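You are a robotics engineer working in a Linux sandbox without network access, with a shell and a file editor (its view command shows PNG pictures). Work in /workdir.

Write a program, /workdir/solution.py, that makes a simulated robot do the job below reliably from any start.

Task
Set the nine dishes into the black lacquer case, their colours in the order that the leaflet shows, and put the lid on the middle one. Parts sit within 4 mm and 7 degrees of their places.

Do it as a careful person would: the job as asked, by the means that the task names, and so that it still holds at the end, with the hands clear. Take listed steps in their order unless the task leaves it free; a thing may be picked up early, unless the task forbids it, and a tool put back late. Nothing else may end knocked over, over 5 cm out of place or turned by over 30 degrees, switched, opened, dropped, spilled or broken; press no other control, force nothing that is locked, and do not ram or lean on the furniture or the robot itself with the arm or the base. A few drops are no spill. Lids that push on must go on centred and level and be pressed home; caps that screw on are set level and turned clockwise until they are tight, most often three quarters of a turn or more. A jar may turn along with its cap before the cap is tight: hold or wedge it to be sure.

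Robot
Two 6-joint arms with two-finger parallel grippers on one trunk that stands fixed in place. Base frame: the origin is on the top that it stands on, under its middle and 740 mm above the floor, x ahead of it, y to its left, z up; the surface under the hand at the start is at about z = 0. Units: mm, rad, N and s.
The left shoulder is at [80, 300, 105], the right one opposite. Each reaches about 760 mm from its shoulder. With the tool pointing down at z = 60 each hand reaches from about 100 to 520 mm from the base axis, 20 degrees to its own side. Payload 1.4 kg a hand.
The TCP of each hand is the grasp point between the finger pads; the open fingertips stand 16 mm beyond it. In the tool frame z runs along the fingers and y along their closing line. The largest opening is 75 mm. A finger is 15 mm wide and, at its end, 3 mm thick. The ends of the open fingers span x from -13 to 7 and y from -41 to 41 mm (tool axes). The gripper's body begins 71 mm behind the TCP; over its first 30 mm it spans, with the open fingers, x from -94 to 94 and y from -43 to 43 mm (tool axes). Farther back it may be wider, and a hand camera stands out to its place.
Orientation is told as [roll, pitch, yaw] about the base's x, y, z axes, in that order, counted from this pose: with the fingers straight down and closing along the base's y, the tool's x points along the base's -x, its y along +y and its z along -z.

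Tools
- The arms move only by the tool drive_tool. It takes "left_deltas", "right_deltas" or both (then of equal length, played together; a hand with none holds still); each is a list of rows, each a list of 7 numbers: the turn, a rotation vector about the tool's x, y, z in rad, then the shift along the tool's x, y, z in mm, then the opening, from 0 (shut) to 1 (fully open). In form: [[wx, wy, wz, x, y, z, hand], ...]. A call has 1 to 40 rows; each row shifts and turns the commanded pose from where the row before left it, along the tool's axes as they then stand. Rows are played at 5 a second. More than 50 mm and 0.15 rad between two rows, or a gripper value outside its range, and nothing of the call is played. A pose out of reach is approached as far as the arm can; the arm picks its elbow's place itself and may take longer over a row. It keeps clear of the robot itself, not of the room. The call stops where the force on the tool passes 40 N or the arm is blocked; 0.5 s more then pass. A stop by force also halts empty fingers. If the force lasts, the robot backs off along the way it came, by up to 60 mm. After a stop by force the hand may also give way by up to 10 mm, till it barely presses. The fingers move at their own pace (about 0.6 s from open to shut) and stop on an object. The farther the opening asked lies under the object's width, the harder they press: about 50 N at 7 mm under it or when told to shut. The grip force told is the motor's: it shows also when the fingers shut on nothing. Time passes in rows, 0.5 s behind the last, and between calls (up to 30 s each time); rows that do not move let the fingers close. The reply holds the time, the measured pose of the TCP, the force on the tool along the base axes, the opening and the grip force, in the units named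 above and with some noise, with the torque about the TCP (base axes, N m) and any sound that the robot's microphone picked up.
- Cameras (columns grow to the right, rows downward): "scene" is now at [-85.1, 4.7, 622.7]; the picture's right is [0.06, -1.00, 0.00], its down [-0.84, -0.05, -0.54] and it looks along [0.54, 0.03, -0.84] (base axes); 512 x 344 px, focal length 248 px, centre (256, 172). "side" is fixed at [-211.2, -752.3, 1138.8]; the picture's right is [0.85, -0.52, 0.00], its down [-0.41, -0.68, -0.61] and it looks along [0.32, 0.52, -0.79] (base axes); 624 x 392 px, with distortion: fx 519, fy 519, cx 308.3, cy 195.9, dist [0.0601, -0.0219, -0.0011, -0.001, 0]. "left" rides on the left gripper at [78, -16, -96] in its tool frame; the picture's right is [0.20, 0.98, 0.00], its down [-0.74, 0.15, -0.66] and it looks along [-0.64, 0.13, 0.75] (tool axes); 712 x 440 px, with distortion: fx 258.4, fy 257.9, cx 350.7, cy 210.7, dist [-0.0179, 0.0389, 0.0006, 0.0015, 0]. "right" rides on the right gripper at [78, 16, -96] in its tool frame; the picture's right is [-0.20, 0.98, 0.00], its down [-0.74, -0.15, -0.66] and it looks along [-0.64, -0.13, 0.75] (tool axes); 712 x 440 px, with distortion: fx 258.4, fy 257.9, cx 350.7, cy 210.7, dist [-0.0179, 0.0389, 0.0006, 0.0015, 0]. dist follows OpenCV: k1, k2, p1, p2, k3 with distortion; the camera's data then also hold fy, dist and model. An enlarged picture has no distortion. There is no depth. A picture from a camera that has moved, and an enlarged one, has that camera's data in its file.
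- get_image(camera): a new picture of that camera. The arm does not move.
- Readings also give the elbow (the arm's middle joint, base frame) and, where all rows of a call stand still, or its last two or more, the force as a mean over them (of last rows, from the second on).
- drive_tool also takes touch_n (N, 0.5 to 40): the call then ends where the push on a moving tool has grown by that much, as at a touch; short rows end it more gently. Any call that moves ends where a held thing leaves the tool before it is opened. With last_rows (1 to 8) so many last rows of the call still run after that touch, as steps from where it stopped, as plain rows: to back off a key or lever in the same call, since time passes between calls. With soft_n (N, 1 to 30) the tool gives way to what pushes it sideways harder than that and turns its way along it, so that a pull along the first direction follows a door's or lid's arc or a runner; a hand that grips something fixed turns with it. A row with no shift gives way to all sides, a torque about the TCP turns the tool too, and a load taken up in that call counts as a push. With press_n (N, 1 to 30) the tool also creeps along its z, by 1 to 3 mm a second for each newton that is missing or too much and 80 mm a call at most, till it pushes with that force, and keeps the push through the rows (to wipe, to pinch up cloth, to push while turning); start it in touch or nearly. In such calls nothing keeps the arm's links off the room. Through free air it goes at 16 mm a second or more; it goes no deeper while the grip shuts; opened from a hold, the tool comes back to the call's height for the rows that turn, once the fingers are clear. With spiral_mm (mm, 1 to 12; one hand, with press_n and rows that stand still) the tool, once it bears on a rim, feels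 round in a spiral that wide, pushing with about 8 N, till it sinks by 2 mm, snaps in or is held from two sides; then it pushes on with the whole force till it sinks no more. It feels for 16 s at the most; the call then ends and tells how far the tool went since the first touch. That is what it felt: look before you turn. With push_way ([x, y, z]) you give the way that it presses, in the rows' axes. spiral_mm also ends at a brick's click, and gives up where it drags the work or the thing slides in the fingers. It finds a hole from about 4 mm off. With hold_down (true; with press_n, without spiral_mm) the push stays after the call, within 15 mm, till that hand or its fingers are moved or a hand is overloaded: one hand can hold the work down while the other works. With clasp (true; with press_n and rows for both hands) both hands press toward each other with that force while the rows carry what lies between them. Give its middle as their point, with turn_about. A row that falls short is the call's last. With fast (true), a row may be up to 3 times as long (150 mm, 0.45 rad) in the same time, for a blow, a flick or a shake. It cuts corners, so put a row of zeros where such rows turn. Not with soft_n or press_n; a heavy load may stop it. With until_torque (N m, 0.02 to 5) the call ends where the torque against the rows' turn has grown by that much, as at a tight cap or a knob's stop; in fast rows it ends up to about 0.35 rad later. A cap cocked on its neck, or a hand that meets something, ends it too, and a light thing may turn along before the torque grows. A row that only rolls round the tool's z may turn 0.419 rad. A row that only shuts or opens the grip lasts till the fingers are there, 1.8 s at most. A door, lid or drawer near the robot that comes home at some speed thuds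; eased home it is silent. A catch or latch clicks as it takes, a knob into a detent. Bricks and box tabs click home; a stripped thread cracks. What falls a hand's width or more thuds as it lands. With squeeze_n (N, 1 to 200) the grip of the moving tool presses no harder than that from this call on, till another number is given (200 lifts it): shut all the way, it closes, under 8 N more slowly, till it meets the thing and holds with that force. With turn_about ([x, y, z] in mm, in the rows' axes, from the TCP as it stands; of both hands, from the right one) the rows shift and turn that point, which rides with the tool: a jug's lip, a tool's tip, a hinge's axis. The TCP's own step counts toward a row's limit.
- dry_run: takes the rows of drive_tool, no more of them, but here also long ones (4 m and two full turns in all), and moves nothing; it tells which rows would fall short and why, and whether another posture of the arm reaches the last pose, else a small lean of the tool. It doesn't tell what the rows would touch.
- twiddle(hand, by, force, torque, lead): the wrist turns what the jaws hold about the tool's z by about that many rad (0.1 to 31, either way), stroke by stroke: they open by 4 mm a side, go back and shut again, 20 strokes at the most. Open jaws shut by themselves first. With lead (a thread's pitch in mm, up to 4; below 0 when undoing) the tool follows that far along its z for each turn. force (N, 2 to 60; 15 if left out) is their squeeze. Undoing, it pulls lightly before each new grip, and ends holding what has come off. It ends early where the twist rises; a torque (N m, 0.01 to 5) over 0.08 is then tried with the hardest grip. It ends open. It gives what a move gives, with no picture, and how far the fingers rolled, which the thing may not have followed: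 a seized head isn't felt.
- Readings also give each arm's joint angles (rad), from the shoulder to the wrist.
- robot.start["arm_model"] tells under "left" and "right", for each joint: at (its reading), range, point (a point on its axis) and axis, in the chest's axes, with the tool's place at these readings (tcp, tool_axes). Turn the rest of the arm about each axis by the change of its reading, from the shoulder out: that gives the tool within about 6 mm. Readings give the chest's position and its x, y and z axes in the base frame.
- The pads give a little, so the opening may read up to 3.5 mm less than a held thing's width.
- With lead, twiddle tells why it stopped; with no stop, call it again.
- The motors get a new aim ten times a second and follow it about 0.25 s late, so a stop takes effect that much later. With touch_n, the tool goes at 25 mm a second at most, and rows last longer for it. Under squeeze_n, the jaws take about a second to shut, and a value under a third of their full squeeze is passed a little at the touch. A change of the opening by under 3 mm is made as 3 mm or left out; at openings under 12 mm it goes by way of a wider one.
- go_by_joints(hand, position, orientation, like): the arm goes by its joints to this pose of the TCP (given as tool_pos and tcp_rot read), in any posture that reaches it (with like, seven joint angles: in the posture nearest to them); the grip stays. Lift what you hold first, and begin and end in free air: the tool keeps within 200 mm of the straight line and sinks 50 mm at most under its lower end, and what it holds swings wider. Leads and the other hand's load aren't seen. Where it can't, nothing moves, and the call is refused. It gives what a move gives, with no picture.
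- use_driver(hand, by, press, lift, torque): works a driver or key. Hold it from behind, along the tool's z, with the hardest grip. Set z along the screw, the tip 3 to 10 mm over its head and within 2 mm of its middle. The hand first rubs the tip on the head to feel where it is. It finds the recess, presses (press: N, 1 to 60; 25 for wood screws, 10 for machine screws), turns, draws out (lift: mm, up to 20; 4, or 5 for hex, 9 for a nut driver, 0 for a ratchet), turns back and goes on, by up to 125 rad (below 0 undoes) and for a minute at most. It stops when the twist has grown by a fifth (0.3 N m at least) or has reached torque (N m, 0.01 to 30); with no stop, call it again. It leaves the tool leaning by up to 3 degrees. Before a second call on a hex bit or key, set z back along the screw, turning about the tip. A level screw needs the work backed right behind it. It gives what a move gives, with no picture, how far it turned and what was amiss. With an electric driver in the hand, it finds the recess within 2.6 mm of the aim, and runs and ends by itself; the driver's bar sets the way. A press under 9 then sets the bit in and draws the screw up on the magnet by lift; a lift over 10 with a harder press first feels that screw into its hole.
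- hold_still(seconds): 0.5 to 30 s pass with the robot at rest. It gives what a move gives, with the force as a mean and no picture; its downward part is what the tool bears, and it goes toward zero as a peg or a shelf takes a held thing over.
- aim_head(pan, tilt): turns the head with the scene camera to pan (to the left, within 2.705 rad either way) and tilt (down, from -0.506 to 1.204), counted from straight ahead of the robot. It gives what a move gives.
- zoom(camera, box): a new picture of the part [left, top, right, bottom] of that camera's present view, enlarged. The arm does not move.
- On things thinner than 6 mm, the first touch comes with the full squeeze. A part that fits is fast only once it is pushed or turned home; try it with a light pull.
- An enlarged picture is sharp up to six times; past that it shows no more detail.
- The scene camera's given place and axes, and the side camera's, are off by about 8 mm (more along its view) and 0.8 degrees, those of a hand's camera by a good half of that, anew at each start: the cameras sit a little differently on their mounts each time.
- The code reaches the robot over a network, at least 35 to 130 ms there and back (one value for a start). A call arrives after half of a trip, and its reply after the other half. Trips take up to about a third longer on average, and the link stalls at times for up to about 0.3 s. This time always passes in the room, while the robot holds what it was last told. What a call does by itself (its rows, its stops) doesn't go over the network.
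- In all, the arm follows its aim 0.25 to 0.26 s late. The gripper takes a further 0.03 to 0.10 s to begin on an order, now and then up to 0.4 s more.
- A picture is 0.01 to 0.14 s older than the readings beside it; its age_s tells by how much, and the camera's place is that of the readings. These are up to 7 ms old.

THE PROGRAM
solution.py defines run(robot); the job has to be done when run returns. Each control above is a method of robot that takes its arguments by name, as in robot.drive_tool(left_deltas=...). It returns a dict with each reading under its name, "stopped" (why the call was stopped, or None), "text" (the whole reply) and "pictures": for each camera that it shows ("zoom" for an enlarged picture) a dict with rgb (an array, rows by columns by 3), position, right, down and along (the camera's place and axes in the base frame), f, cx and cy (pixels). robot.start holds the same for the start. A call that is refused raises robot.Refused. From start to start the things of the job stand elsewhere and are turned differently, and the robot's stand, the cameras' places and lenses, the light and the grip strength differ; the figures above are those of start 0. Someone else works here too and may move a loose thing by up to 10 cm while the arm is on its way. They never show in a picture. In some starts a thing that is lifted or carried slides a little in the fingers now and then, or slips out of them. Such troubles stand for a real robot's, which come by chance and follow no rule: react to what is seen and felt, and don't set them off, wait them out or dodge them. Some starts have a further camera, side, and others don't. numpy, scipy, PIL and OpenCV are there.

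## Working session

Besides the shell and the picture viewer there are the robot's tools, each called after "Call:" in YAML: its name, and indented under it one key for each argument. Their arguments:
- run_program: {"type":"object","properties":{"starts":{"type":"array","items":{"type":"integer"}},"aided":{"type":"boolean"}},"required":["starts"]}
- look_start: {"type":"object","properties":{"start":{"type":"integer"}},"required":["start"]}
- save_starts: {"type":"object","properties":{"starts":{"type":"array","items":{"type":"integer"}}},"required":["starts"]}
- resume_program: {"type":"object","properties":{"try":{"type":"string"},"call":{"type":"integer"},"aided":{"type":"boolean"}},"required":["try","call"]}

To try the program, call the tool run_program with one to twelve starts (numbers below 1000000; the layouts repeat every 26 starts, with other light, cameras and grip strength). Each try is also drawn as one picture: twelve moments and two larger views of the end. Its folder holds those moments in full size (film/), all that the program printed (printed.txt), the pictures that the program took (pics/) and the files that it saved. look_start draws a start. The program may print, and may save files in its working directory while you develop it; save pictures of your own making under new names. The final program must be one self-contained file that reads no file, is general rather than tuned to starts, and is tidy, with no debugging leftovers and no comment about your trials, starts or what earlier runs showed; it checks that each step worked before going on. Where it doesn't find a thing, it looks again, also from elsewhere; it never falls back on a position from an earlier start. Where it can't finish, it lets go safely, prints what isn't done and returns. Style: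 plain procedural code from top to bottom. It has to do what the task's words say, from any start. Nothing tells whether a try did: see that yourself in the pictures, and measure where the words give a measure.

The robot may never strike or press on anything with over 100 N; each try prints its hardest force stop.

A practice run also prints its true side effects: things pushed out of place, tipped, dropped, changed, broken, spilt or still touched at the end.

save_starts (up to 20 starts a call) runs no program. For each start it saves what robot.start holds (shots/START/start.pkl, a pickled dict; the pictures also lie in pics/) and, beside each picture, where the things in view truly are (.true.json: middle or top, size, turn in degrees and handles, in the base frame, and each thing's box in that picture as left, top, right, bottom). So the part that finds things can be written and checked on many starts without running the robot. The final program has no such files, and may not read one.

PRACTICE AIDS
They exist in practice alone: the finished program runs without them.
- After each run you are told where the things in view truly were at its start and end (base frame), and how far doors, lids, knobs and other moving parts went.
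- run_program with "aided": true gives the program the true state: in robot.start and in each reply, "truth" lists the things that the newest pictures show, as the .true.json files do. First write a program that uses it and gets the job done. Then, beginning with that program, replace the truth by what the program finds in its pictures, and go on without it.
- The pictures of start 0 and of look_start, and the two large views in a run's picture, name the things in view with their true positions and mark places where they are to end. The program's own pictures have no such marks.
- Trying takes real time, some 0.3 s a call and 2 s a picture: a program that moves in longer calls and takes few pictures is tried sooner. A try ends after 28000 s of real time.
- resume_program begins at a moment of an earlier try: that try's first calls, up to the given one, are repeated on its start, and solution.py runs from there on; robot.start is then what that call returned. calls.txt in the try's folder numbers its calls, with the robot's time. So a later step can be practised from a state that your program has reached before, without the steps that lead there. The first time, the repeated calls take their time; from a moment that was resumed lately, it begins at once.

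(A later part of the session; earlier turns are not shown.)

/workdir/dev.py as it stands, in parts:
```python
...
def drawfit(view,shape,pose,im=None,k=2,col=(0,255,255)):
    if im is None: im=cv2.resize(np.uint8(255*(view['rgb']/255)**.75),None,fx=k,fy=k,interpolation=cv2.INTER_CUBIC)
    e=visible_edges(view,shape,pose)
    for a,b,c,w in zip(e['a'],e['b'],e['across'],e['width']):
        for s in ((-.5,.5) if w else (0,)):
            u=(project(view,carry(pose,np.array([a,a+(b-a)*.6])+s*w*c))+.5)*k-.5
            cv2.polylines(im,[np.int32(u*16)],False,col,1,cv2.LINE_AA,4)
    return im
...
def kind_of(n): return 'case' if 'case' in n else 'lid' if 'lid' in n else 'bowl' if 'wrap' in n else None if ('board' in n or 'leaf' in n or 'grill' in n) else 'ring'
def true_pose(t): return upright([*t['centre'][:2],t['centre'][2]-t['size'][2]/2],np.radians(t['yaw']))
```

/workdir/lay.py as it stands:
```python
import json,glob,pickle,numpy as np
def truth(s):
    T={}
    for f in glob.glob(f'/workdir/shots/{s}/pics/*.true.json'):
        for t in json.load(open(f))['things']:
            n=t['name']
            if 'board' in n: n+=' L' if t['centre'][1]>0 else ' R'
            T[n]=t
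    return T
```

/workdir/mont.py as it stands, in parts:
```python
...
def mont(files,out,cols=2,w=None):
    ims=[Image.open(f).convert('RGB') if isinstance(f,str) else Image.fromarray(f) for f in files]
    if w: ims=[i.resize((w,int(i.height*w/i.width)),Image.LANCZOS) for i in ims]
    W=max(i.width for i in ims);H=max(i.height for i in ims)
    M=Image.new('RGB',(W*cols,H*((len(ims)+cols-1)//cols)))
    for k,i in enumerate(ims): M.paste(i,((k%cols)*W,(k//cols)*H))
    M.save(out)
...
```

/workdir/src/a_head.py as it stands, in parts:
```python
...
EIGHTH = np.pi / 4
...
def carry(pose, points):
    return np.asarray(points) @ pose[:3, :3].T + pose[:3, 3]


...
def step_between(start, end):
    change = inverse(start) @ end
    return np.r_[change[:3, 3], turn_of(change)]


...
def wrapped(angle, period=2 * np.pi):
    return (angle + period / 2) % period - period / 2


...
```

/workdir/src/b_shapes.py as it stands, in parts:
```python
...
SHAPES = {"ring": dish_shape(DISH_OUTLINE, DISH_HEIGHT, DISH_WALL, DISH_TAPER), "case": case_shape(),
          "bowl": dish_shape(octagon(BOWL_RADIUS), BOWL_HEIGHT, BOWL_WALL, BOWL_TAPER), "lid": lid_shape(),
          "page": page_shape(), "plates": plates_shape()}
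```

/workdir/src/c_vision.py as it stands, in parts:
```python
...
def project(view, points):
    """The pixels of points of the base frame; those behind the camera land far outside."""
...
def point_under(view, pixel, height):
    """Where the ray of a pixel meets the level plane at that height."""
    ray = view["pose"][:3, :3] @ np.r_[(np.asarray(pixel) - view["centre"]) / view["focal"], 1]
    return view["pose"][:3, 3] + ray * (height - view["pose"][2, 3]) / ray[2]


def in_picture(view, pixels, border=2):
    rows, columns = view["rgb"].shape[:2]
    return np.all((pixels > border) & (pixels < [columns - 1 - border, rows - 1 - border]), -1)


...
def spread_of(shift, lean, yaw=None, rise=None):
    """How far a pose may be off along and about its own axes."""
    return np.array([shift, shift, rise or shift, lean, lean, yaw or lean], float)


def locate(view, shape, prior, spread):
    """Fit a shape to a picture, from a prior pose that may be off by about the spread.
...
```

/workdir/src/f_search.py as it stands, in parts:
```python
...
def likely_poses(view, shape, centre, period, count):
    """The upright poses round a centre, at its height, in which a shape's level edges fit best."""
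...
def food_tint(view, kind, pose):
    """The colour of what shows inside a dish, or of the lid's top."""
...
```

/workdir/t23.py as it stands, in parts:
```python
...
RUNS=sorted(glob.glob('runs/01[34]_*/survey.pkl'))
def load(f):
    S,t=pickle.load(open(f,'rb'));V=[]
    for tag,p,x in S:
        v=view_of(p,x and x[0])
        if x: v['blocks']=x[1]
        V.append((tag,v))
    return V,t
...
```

View /workdir/m1.png

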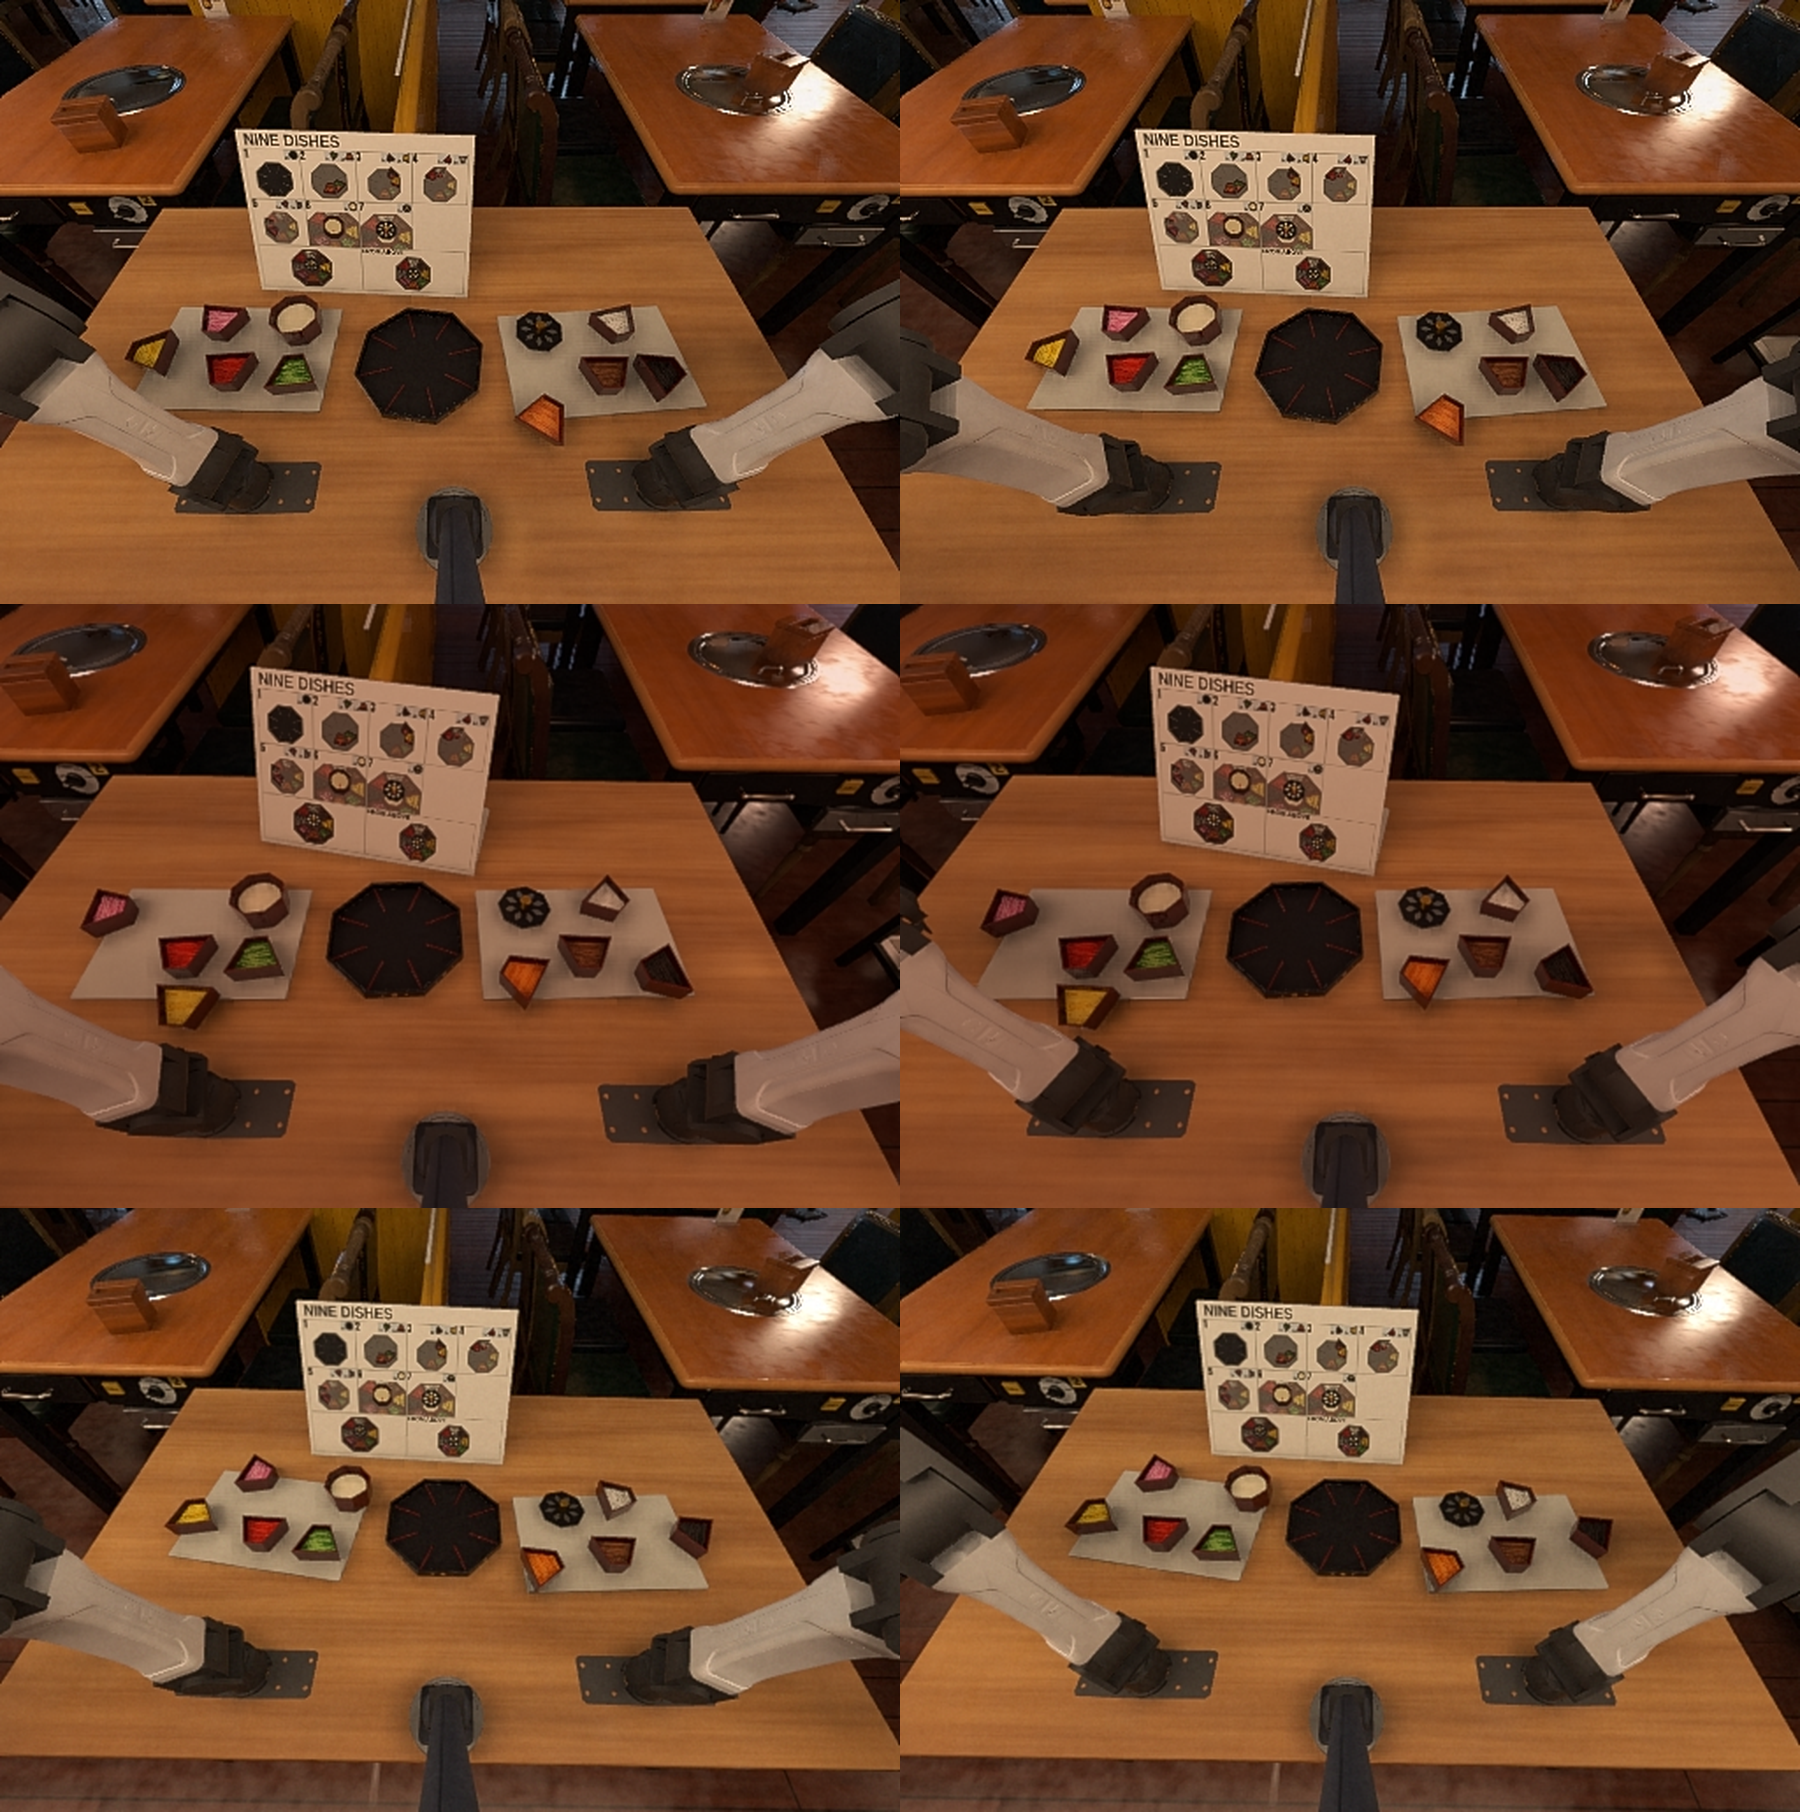

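```bash
cd /workdir && cat > t31.py <<'EOF'
from t23 import *
np.set_printoptions(precision=2,suppress=True,linewidth=200)
ims=[]
for f in RUNS[1:]:
    V,t=load(f);print(f)
    for j,(tag,v) in enumerate([x for x in V if x[0]=='hand']):
        c=point_under(v,v['centre'],7.)
        o=[];im=None
        for k,per,cnt in (('ring',2*np.pi,10),('bowl',EIGHTH,2),('lid',EIGHTH,2)):
            P=likely_poses(v,SHAPES[k],c,per,cnt)
            for p in P:
                e,q,_=locate(v,SHAPES[k],p,spread_of(6,.1,.08,10))
                n=min((n for n in t if kind_of(n)),key=lambda n:np.linalg.norm(true_pose(t[n])[:2,3]-e[:2,3]));d=step_between(true_pose(t[n]),e)
                ok=kind_of(n)==k and np.linalg.norm(d[:2])<35 and abs(wrapped(d[5],per))<.2
                if q>.6:o.append(f"{k[0]}{q:.2f}"+(':'+n[:2]+n[4]+f"({np.linalg.norm(d[:2]):.0f},{d[2]:.0f})" if ok else ''))
                if q>.8: im=drawfit(v,SHAPES[k],e,im,1)
        print(' ',j,c.round(),*o)
        if f in (RUNS[3],RUNS[8]): ims.append(im if im is not None else np.uint8(v['rgb']))
mont(ims,'m1.png',2,900)
EOF
python3 t31.py
```

```text
runs/014_start27/survey.pkl
  0 [248. 568.   7.] r0.92:ras(9,-6) r0.90:egy(10,-2) r0.68 r0.71 l0.60
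  1 [375. 252.   7.] r0.91:pee(8,-4) r0.89:cum(4,-1) r0.91:ras(13,-9) r0.63 r0.63 r0.63 r0.66 r0.85 b0.92:wht(3,-6) l0.81 l0.81
  2 [ 243. -572.    7.] r0.92:egw(8,-1) r0.88:be (8,-4) r0.93:mur(7,1) r0.62 r0.65 r0.73 r0.68 r0.64 r0.77 l0.63
  3 [ 385. -260.    7.] r0.92:egw(7,-5) r0.91:be (6,-6) r0.61 r0.70 r0.79 r0.65 l0.95:ini(6,-1) l0.65
runs/014_start31/survey.pkl
  0 [242. 571.   7.] r0.90:ras(14,-9) r0.73 r0.87:egy(5,-5) r0.84 r0.80 r0.86:pee(14,-7) r0.70 l0.73 l0.62
  1 [381. 261.   7.] r0.93:pee(8,-3) r0.92:cum(2,-5) r0.91:egy(17,-2) r0.73 r0.67 r0.65 r0.66 r0.67 r0.66 b0.89:wht(8,-4) l0.89 l0.85
  2 [ 242. -574.    7.] r0.92:mur(11,-6) r0.64 r0.71 l0.64 l0.61
  3 [ 372. -259.    7.] r0.92:be (9,-3) r0.92:mur(15,-5) r0.92:cao(4,-1) r0.61 r0.69 r0.68 r0.66 r0.76 r0.73 r0.86:egw(13,-6) l0.95:ini(9,-8) l0.68
runs/014_start34/survey.pkl
  0 [242. 572.   7.] r0.70:egy(4,0) r0.86:ras(13,-5) r0.78 r0.80 r0.81 l0.67
  1 [364. 258.   7.] r0.91:pee(7,-3) r0.91:cum(4,-3) r0.61 r0.69 r0.65 r0.90:ras(20,-2) r0.73 b0.94:wht(7,-4) l0.61 l0.62
  2 [ 246. -572.    7.] r0.92:mur(23,-5) r0.66 r0.72 l0.62 l0.62
  3 [ 373. -258.    7.] r0.91:be (9,0) r0.93:mur(6,-0) r0.92:egw(4,-6) r0.72 r0.71 r0.65 r0.74 r0.67 l0.94:ini(11,-6) l0.72
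runs/014_start42/survey.pkl
  0 [244. 568.   7.] r0.92:pee(10,-7) r0.69 r0.68 r0.81:ras(10,-2) r0.66 r0.81 b0.79:wht(10,-5) l0.62
  1 [377. 255.   7.] r0.91:cum(8,-6) r0.92:pee(13,-5) r0.66 r0.64 r0.62 r0.67 r0.77 b0.90:wht(13,-1) l0.80
  2 [ 242. -568.    7.] l0.61 l0.70
  3 [ 377. -257.    7.] r0.91:mur(4,-5) r0.92:be (2,-5) r0.93:cao(3,-5) r0.93:egw(2,-8) r0.64 r0.65 r0.66 r0.65 r0.66 r0.66 l0.90:ini(6,-2) l0.61
runs/014_start44/survey.pkl
  0 [249. 576.   7.] r0.92:pee(15,-7) r0.94:egy(16,-1) r0.65 r0.92:ras(21,-11) r0.72 r0.65 r0.71 r0.70 l0.72 l0.73
  1 [381. 253.   7.] r0.91:cum(6,-4) r0.93:pee(7,3) r0.66 r0.66 r0.66 r0.69 b0.91:wht(9,-0) l0.81 l0.80
  2 [ 242. -565.    7.] r0.92:mur(22,-4) r0.61 r0.74
  3 [ 379. -260.    7.] r0.90:be (5,-4) r0.92:cao(13,-1) r0.93:egw(4,-8) r0.65 r0.65 r0.71 r0.72 r0.89:mur(7,-4) r0.67 r0.76 l0.91:ini(12,-5) l0.63
runs/014_start47/survey.pkl
  0 [249. 570.   7.] r0.91:egy(9,-4) r0.92:ras(7,-11) r0.62 r0.63 r0.64 r0.84:pee(9,-10) r0.65 l0.67 l0.61
  1 [378. 254.   7.] r0.91:cum(7,-4) r0.91:pee(9,0) r0.92:ras(10,3) r0.64 r0.64 r0.65 r0.69 r0.62 r0.67 b0.93:wht(7,-5) l0.70
  2 [ 241. -566.    7.] r0.90:mur(11,-12) r0.65 l0.64
  3 [ 371. -257.    7.] r0.92:be (14,-4) r0.70:cao(6,-12) r0.73 r0.88:mur(15,-1) r0.72 r0.73 r0.62 r0.67 l0.91:ini(20,-3) l0.71
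runs/014_start61/survey.pkl
  0 [249. 567.   7.] r0.92:ras(12,-17) r0.73 r0.92:egy(8,-8) r0.69 r0.77 r0.72 l0.65
  1 [379. 249.   7.] r0.92:cum(10,-6) r0.92:pee(11,-1) r0.92:egy(14,6) r0.89:ras(21,2) r0.67 r0.76 r0.66 r0.66 r0.67 r0.64 b0.89:wht(13,-8) l0.84 l0.70
  2 [ 242. -577.    7.] r0.92:egw(7,-4) r0.87:mur(3,-3) r0.65 r0.72 r0.82
  3 [ 388. -262.    7.] r0.91:be (1,-4) r0.89:cao(2,-3) r0.71 r0.65 r0.61 r0.88:egw(5,-4) r0.87:mur(6,-2) r0.67 r0.81 l0.95:ini(3,-2)
runs/014_start67/survey.pkl
  0 [248. 564.   7.] r0.88:egy(24,-9) r0.90:ras(20,-7) r0.67 r0.66 r0.68
  1 [379. 256.   7.] r0.91:pee(11,-8) r0.92:egy(17,-5) r0.67 r0.67 r0.64 r0.84:cum(5,-8) b0.89:wht(8,-2) l0.66 l0.65
  2 [ 241. -571.    7.] r0.91:mur(16,-1) r0.92:egw(19,2) r0.64 r0.65 r0.67 r0.80:be (15,-4) r0.78 l0.64
  3 [ 364. -259.    7.] r0.91:cao(7,-4) r0.92:be (6,-7) r0.93:egw(3,-3) r0.63 r0.68 r0.65 r0.66 r0.67 r0.73 l0.95:ini(5,1) l0.63
```

View /workdir/m1.png

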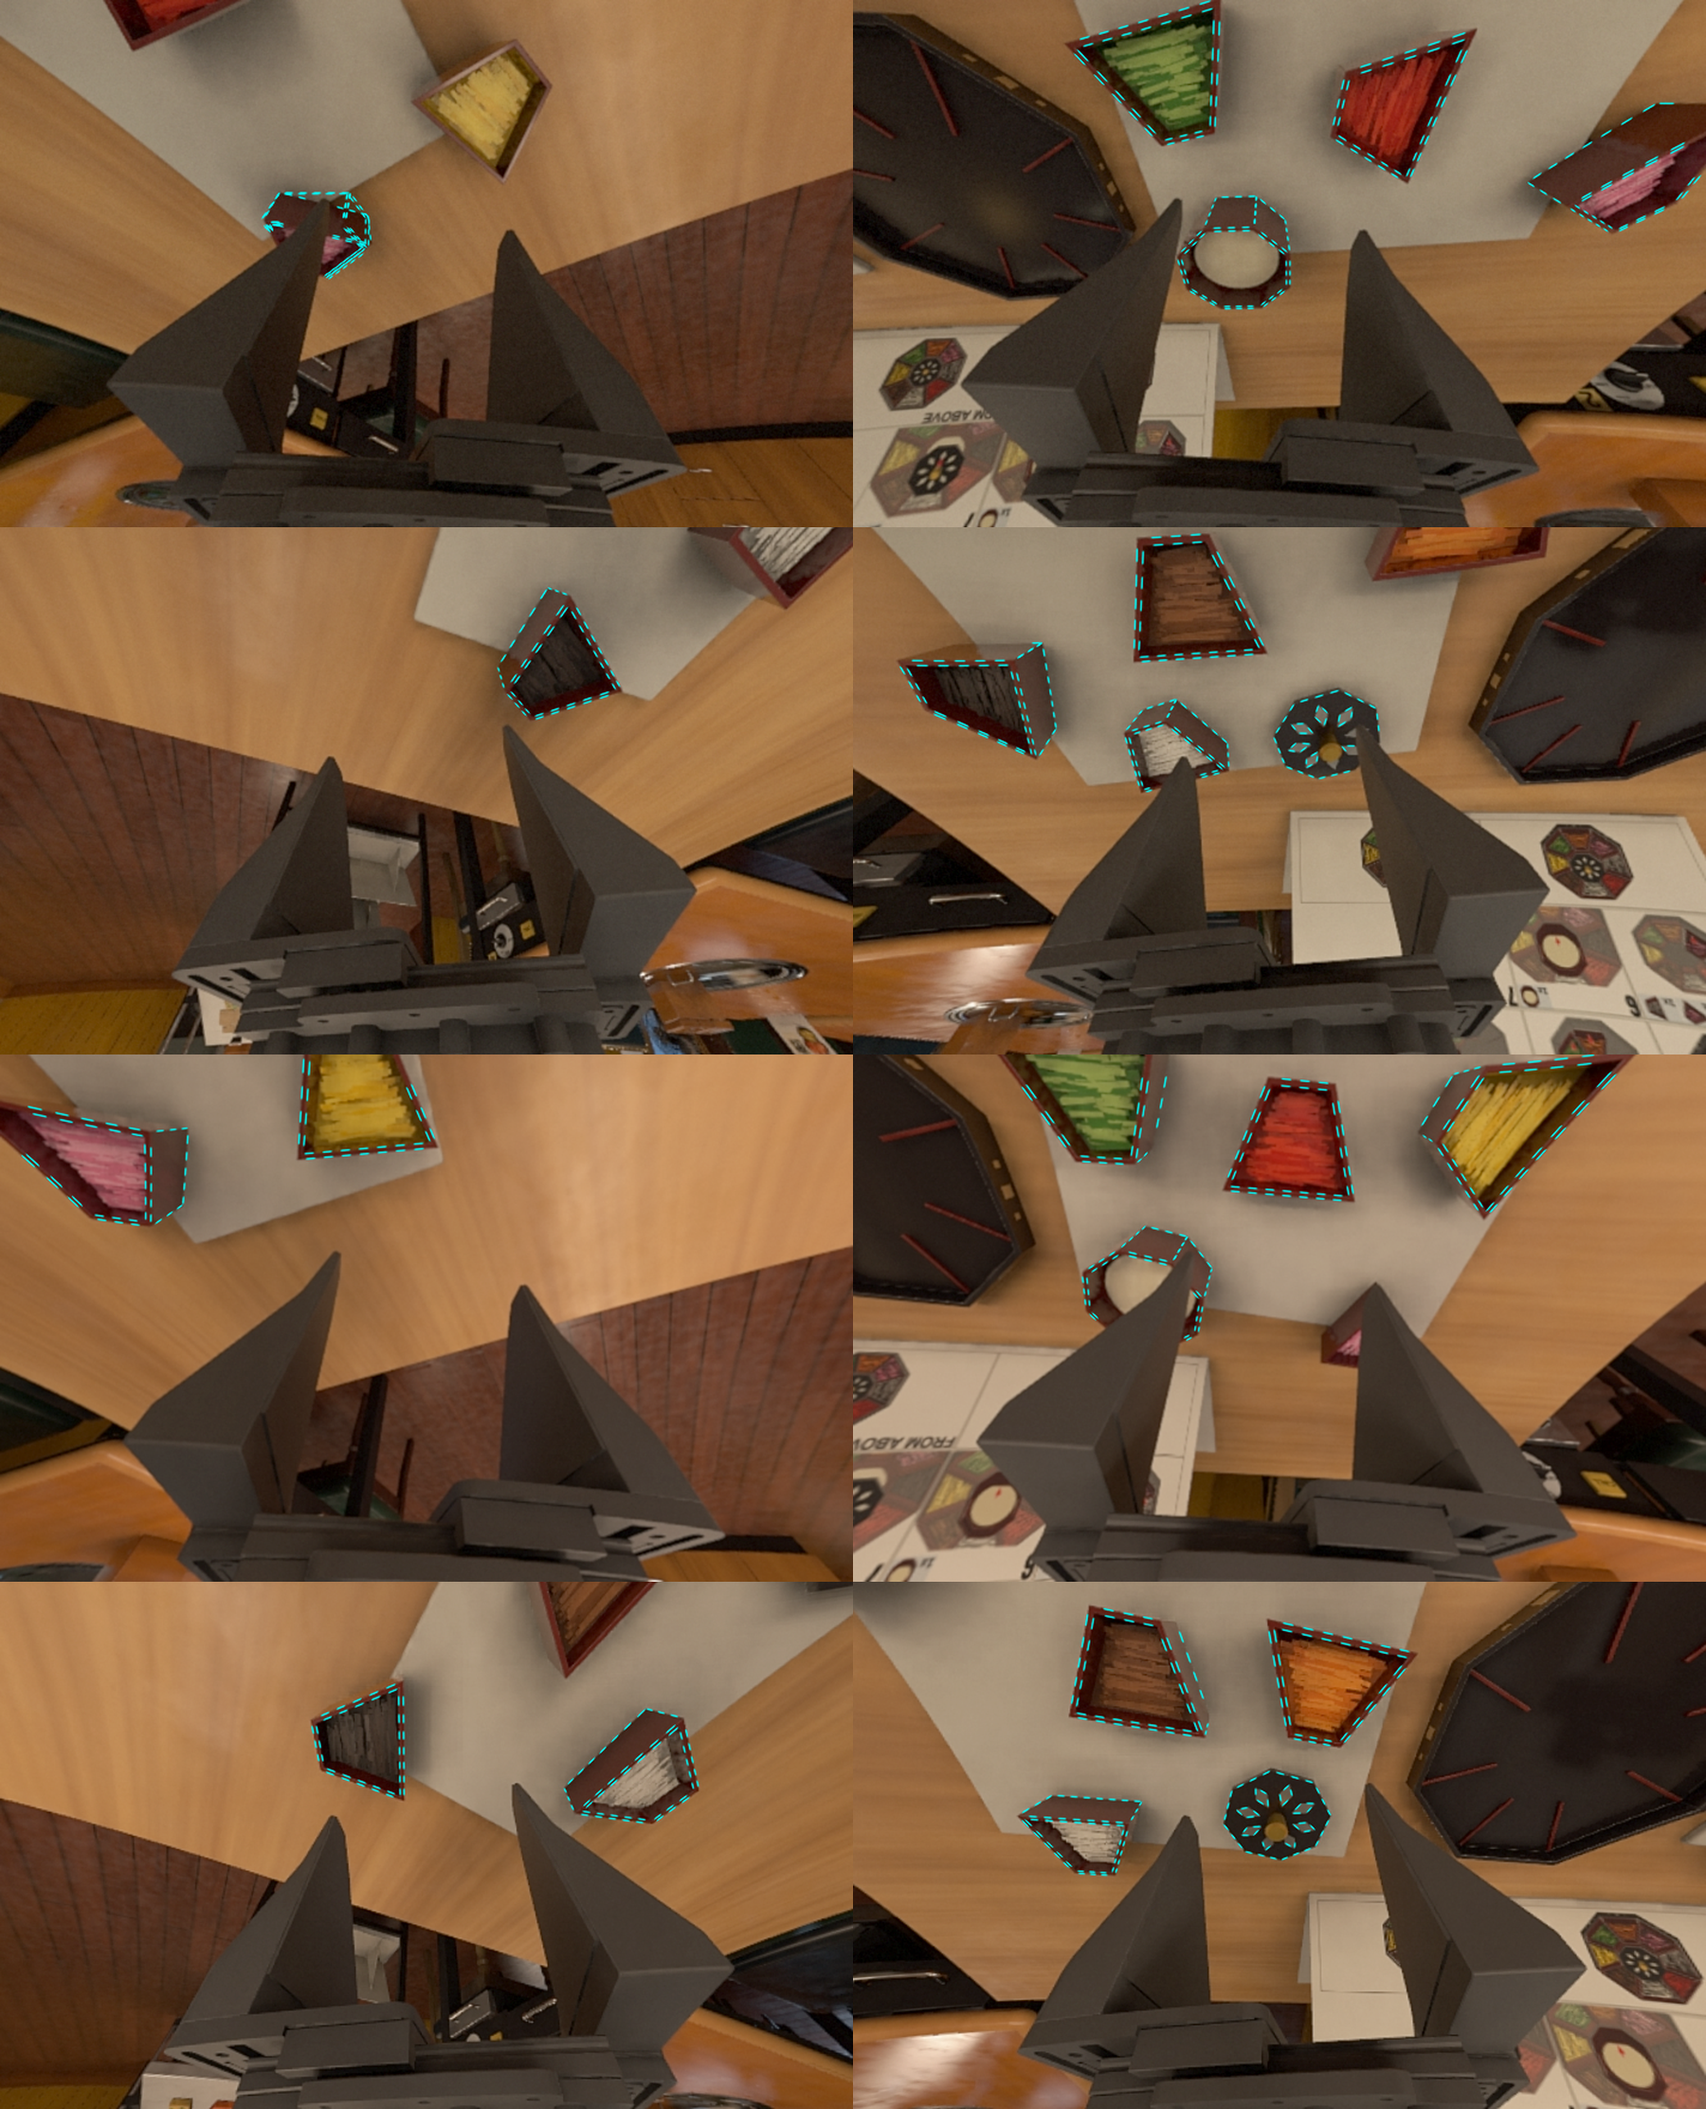

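```bash
cd /workdir && cat > t32.py <<'EOF'
from t23 import *
from lay import truth
NAMES=['carrot dish','cucumber dish','egg yolk dish','beef dish','egg white dish','pepper dish','mushroom dish','radish dish','wheat wrap dish','inlaid lid']
FIX=pickle.load(open('FIX.pkl','rb'));np.set_printoptions(precision=2,suppress=True,linewidth=200)
for f in RUNS:
    V,t=load(f);S={};D=[]
    for tag,v in V:
        if tag!='hand': v['pose']=FIX[f]@v['pose']
    for n in NAMES:
        T=true_pose(t[n]);k=kind_of(n)
        for tag,v in V:
            if tag in('tile380','tile-380','hand') and in_picture(v,project(v,T[:3,3]),15):
                e,q,_=locate(v,SHAPES[k],T,spread_of(4 if tag!='hand' else 12,.1,.08,8))
                if q>.85 and (x:=food_tint(v,k,e)) is not None:
                    if tag!='hand': S[n]=x
                    elif n in S: D.append((T[1,3]>0,x-S[n]))
    print(f[14:16],*[f"{np.mean([d for s,d in D if s==sd],0)} max {max(np.linalg.norm(d) for s,d in D if s==sd):.2f}" for sd in (True,False)])
gaps=[]
for s in range(26):
    t=truth(s);extra=[n for n in t if n not in NAMES and 'board' not in n and 'case' not in n and 'leaf' not in n]
    if extra: print(s,[(n,t[n]['centre'],t[n]['size']) for n in extra])
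    for n in NAMES[:8]:
        T=true_pose(t[n]);pts=carry(T,np.array([[x,y,0.] for x in (-20,-10,0,10,20) for y in (-28.8,28.8)]))
        for m in NAMES+['lacquer case']:
            if m==n: continue
            h=carry(true_pose(t[m]),SHAPES[kind_of(m)]['hull'])[:,:2];eq=ConvexHull(h).equations
            for sg in (-1,1):
                for g in range(0,30):
                    p=carry(T,np.array([[x,sg*(28.8+g),0.] for x in (-20,-10,0,10,20)]))[:,:2]
                    if ((p@eq[:,:2].T+eq[:,2]).max(1)<0).any(): gaps.append((g,s,n[:6],m[:6]));break
print(sorted(gaps)[:25])
EOF
python3 t32.py; grep -h "opening" runs/011_*/printed.txt | awk '{print $2}' | sort -n | tr '\n' ' '
```

```text
2.3 2.4 2.6 16.0 16.2 16.3 55.9 56.0 56.2 56.2 56.2 56.2 56.2 56.2 56.2 56.2 56.2 56.2 56.2 56.3 56.3 56.3 56.3 56.3 56.4 56.4 56.4 56.4 56.5 56.5 56.5 56.5 56.5 56.5 56.6 56.6 56.6 
numpy/_core/fromnumeric.py:3860: RuntimeWarning: Mean of empty slice.
  return _methods._mean(a, axis=axis, dtype=dtype,
numpy/_core/_methods.py:144: RuntimeWarning: invalid value encountered in scalar divide
  ret = ret.dtype.type(ret / rcount)
Traceback (most recent call last):
  File "/workdir/t32.py", line 17, in <module>
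    print(f[14:16],*[f"{np.mean([d for s,d in D if s==sd],0)} max {max(np.linalg.norm(d) for s,d in D if s==sd):.2f}" for sd in (True,False)])
                                                                   ~~~^^^^^^^^^^^^^^^^^^^^^^^^^^^^^^^^^^^^^^^^^
ValueError: max() iterable argument is empty
```

```bash
cd /workdir && sed -i 's/^for f in RUNS:/for f in RUNS[1:]:/; s/for s,d in D if s==sd):.2f/for s,d in D+[(sd,0)] if s==sd):.2f/' t32.py && python3 t32.py
```

```text
27 [-0.03  0.02 -0.04] max 0.10 [-0.05 -0.02  0.04] max 0.16
31 [ 0.01 -0.01 -0.09] max 0.15 [ 0.01 -0.01 -0.08] max 0.17
34 [-0.04  0.   -0.08] max 0.16 [-0.04 -0.01 -0.02] max 0.10
42 [-0.12 -0.04  0.06] max 0.19 [-0.15 -0.05  0.14] max 0.29
44 [-0.06  0.    0.06] max 0.14 [0.04 0.01 0.1 ] max 0.23
47 [-0.07 -0.03  0.06] max 0.17 [ 0.   -0.02  0.01] max 0.22
61 [-0.05  0.   -0.03] max 0.14 [ 0.03 -0.01 -0.12] max 0.18
67 [-0.04 -0.05 -0.02] max 0.21 [-0.01 -0.03 -0.02] max 0.12
11 [('grill burner', [647.0, -190.0, -123.0], [200.0, 120.0, 114.0])]
[(21, 16, 'pepper', 'egg yo'), (23, 16, 'egg yo', 'pepper'), (26, 0, 'egg wh', 'inlaid'), (28, 4, 'carrot', 'beef d'), (28, 9, 'cucumb', 'wheat ')]
```

```bash
cd /workdir && ls runs/011_start3 runs/011_start3/film runs/014_start27; ls runs/011_start3/pics | head -8; ls runs/011_start3/pics | tail -4; tail -3 runs/011_start3/calls.txt | cut -c1-200; du -sh runs; df -h . | tail -1; cat t12.py
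```

```text
runs/011_start3:
calls.txt
film
film.png
log.pkl
pics
printed.txt
solution.py

runs/011_start3/film:
00_0s.png
01_44s.png
02_76s.png
03_126s.png
04_173s.png
05_247s.png
06_318s.png
07_406s.png
08_459s.png
09_512s.png
10_568s.png
11_618s.png

runs/014_start27:
calls.txt
film
film.png
pics
printed.txt
solution.py
survey.pkl
000_left.json
000_left.png
000_right.json
000_right.png
000_scene.json
000_scene.png
000_side.json
000_side.png
375_scene.json
375_scene.png
376_zoom.json
376_zoom.png
332 617.5 s drive_tool
333 617.6 s get_image
334 617.8 s zoom
2.3G	runs
/dev/vda        252G  4.3G   77G   6% /
from dev import *
from lay import truth
NAMES=['carrot dish','cucumber dish','egg yolk dish','beef dish','egg white dish','pepper dish','mushroom dish','radish dish','wheat wrap dish','inlaid lid']
class R: pass
for s in range(17,26):
    T=truth(s);r=R();r.start=pickle.load(open(f'shots/{s}/start.pkl','rb'))
    arms=[arm_of(r,x) for x in('left','right')]
    lf=true_pose(T['nine dishes leaflet'])
    tent=planes_of(carry(lf,np.array([[x,y,z] for x in(-210,210) for y,z in((-96,0),(96,0),(0,265))])))
    post=planes_of(np.r_[at_height(octagon(45)+[30,0],0),at_height(octagon(45)+[0,0],400)])
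    for a,sg in zip(arms,(1,-1)):
        a['errors'][5]=-.06
        a['obstacles']=[tent,post,planes_of(prism(octagon(55)+[60,-300*sg],0,300))]
    world=dict(arms=arms);case=true_pose(T['lacquer case']);out=[]
    for i,n in enumerate(NAMES):
        if n not in T: continue
        k=kind_of(n);part=dict(kind=k,pose=true_pose(T[n]),failed=[])
        m=best_move(world,part,twins(k,part['pose']),twins(k,case@place_of(i)))
        if m is None:
            c=max(comfort(a,k,twins(k,part['pose'])).max() for a in arms);d=max(comfort(a,k,twins(k,case@place_of(i))).max() for a in arms)
            out.append('R' if min(c,d)>0 else f'NONE{c:.1f},{d:.1f}');continue
        a=m['arm'];sg=1 if a['side']=='left' else -1
        park=pointing_down([60+330*np.cos(1.3),sg*(300+330*np.sin(1.3)),130],sg*1.3,.3)
        A=raised(m['start']@m['grip'],64);B=raised(m['goal']@m['grip'],66 if i<9 else 30);cl=[];lw=[]
        for p,q in((park,A),(A,B),(B,park)):
            w=way_across(a,p,q,np.linspace(0,1,21));cl.append(clearance(a,w).min());lw.append(leeway(a['chain'],readings_for(a,w)).min())
        out.append(f"{a['side'][0]}{m['index']//2}"+(f"(c{np.round(cl).tolist()})" if min(cl)<20 else '')+(f"(l{np.round(lw,2).tolist()})" if min(lw)<0.02 else ''))
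    print(s,' '.join(out))
```

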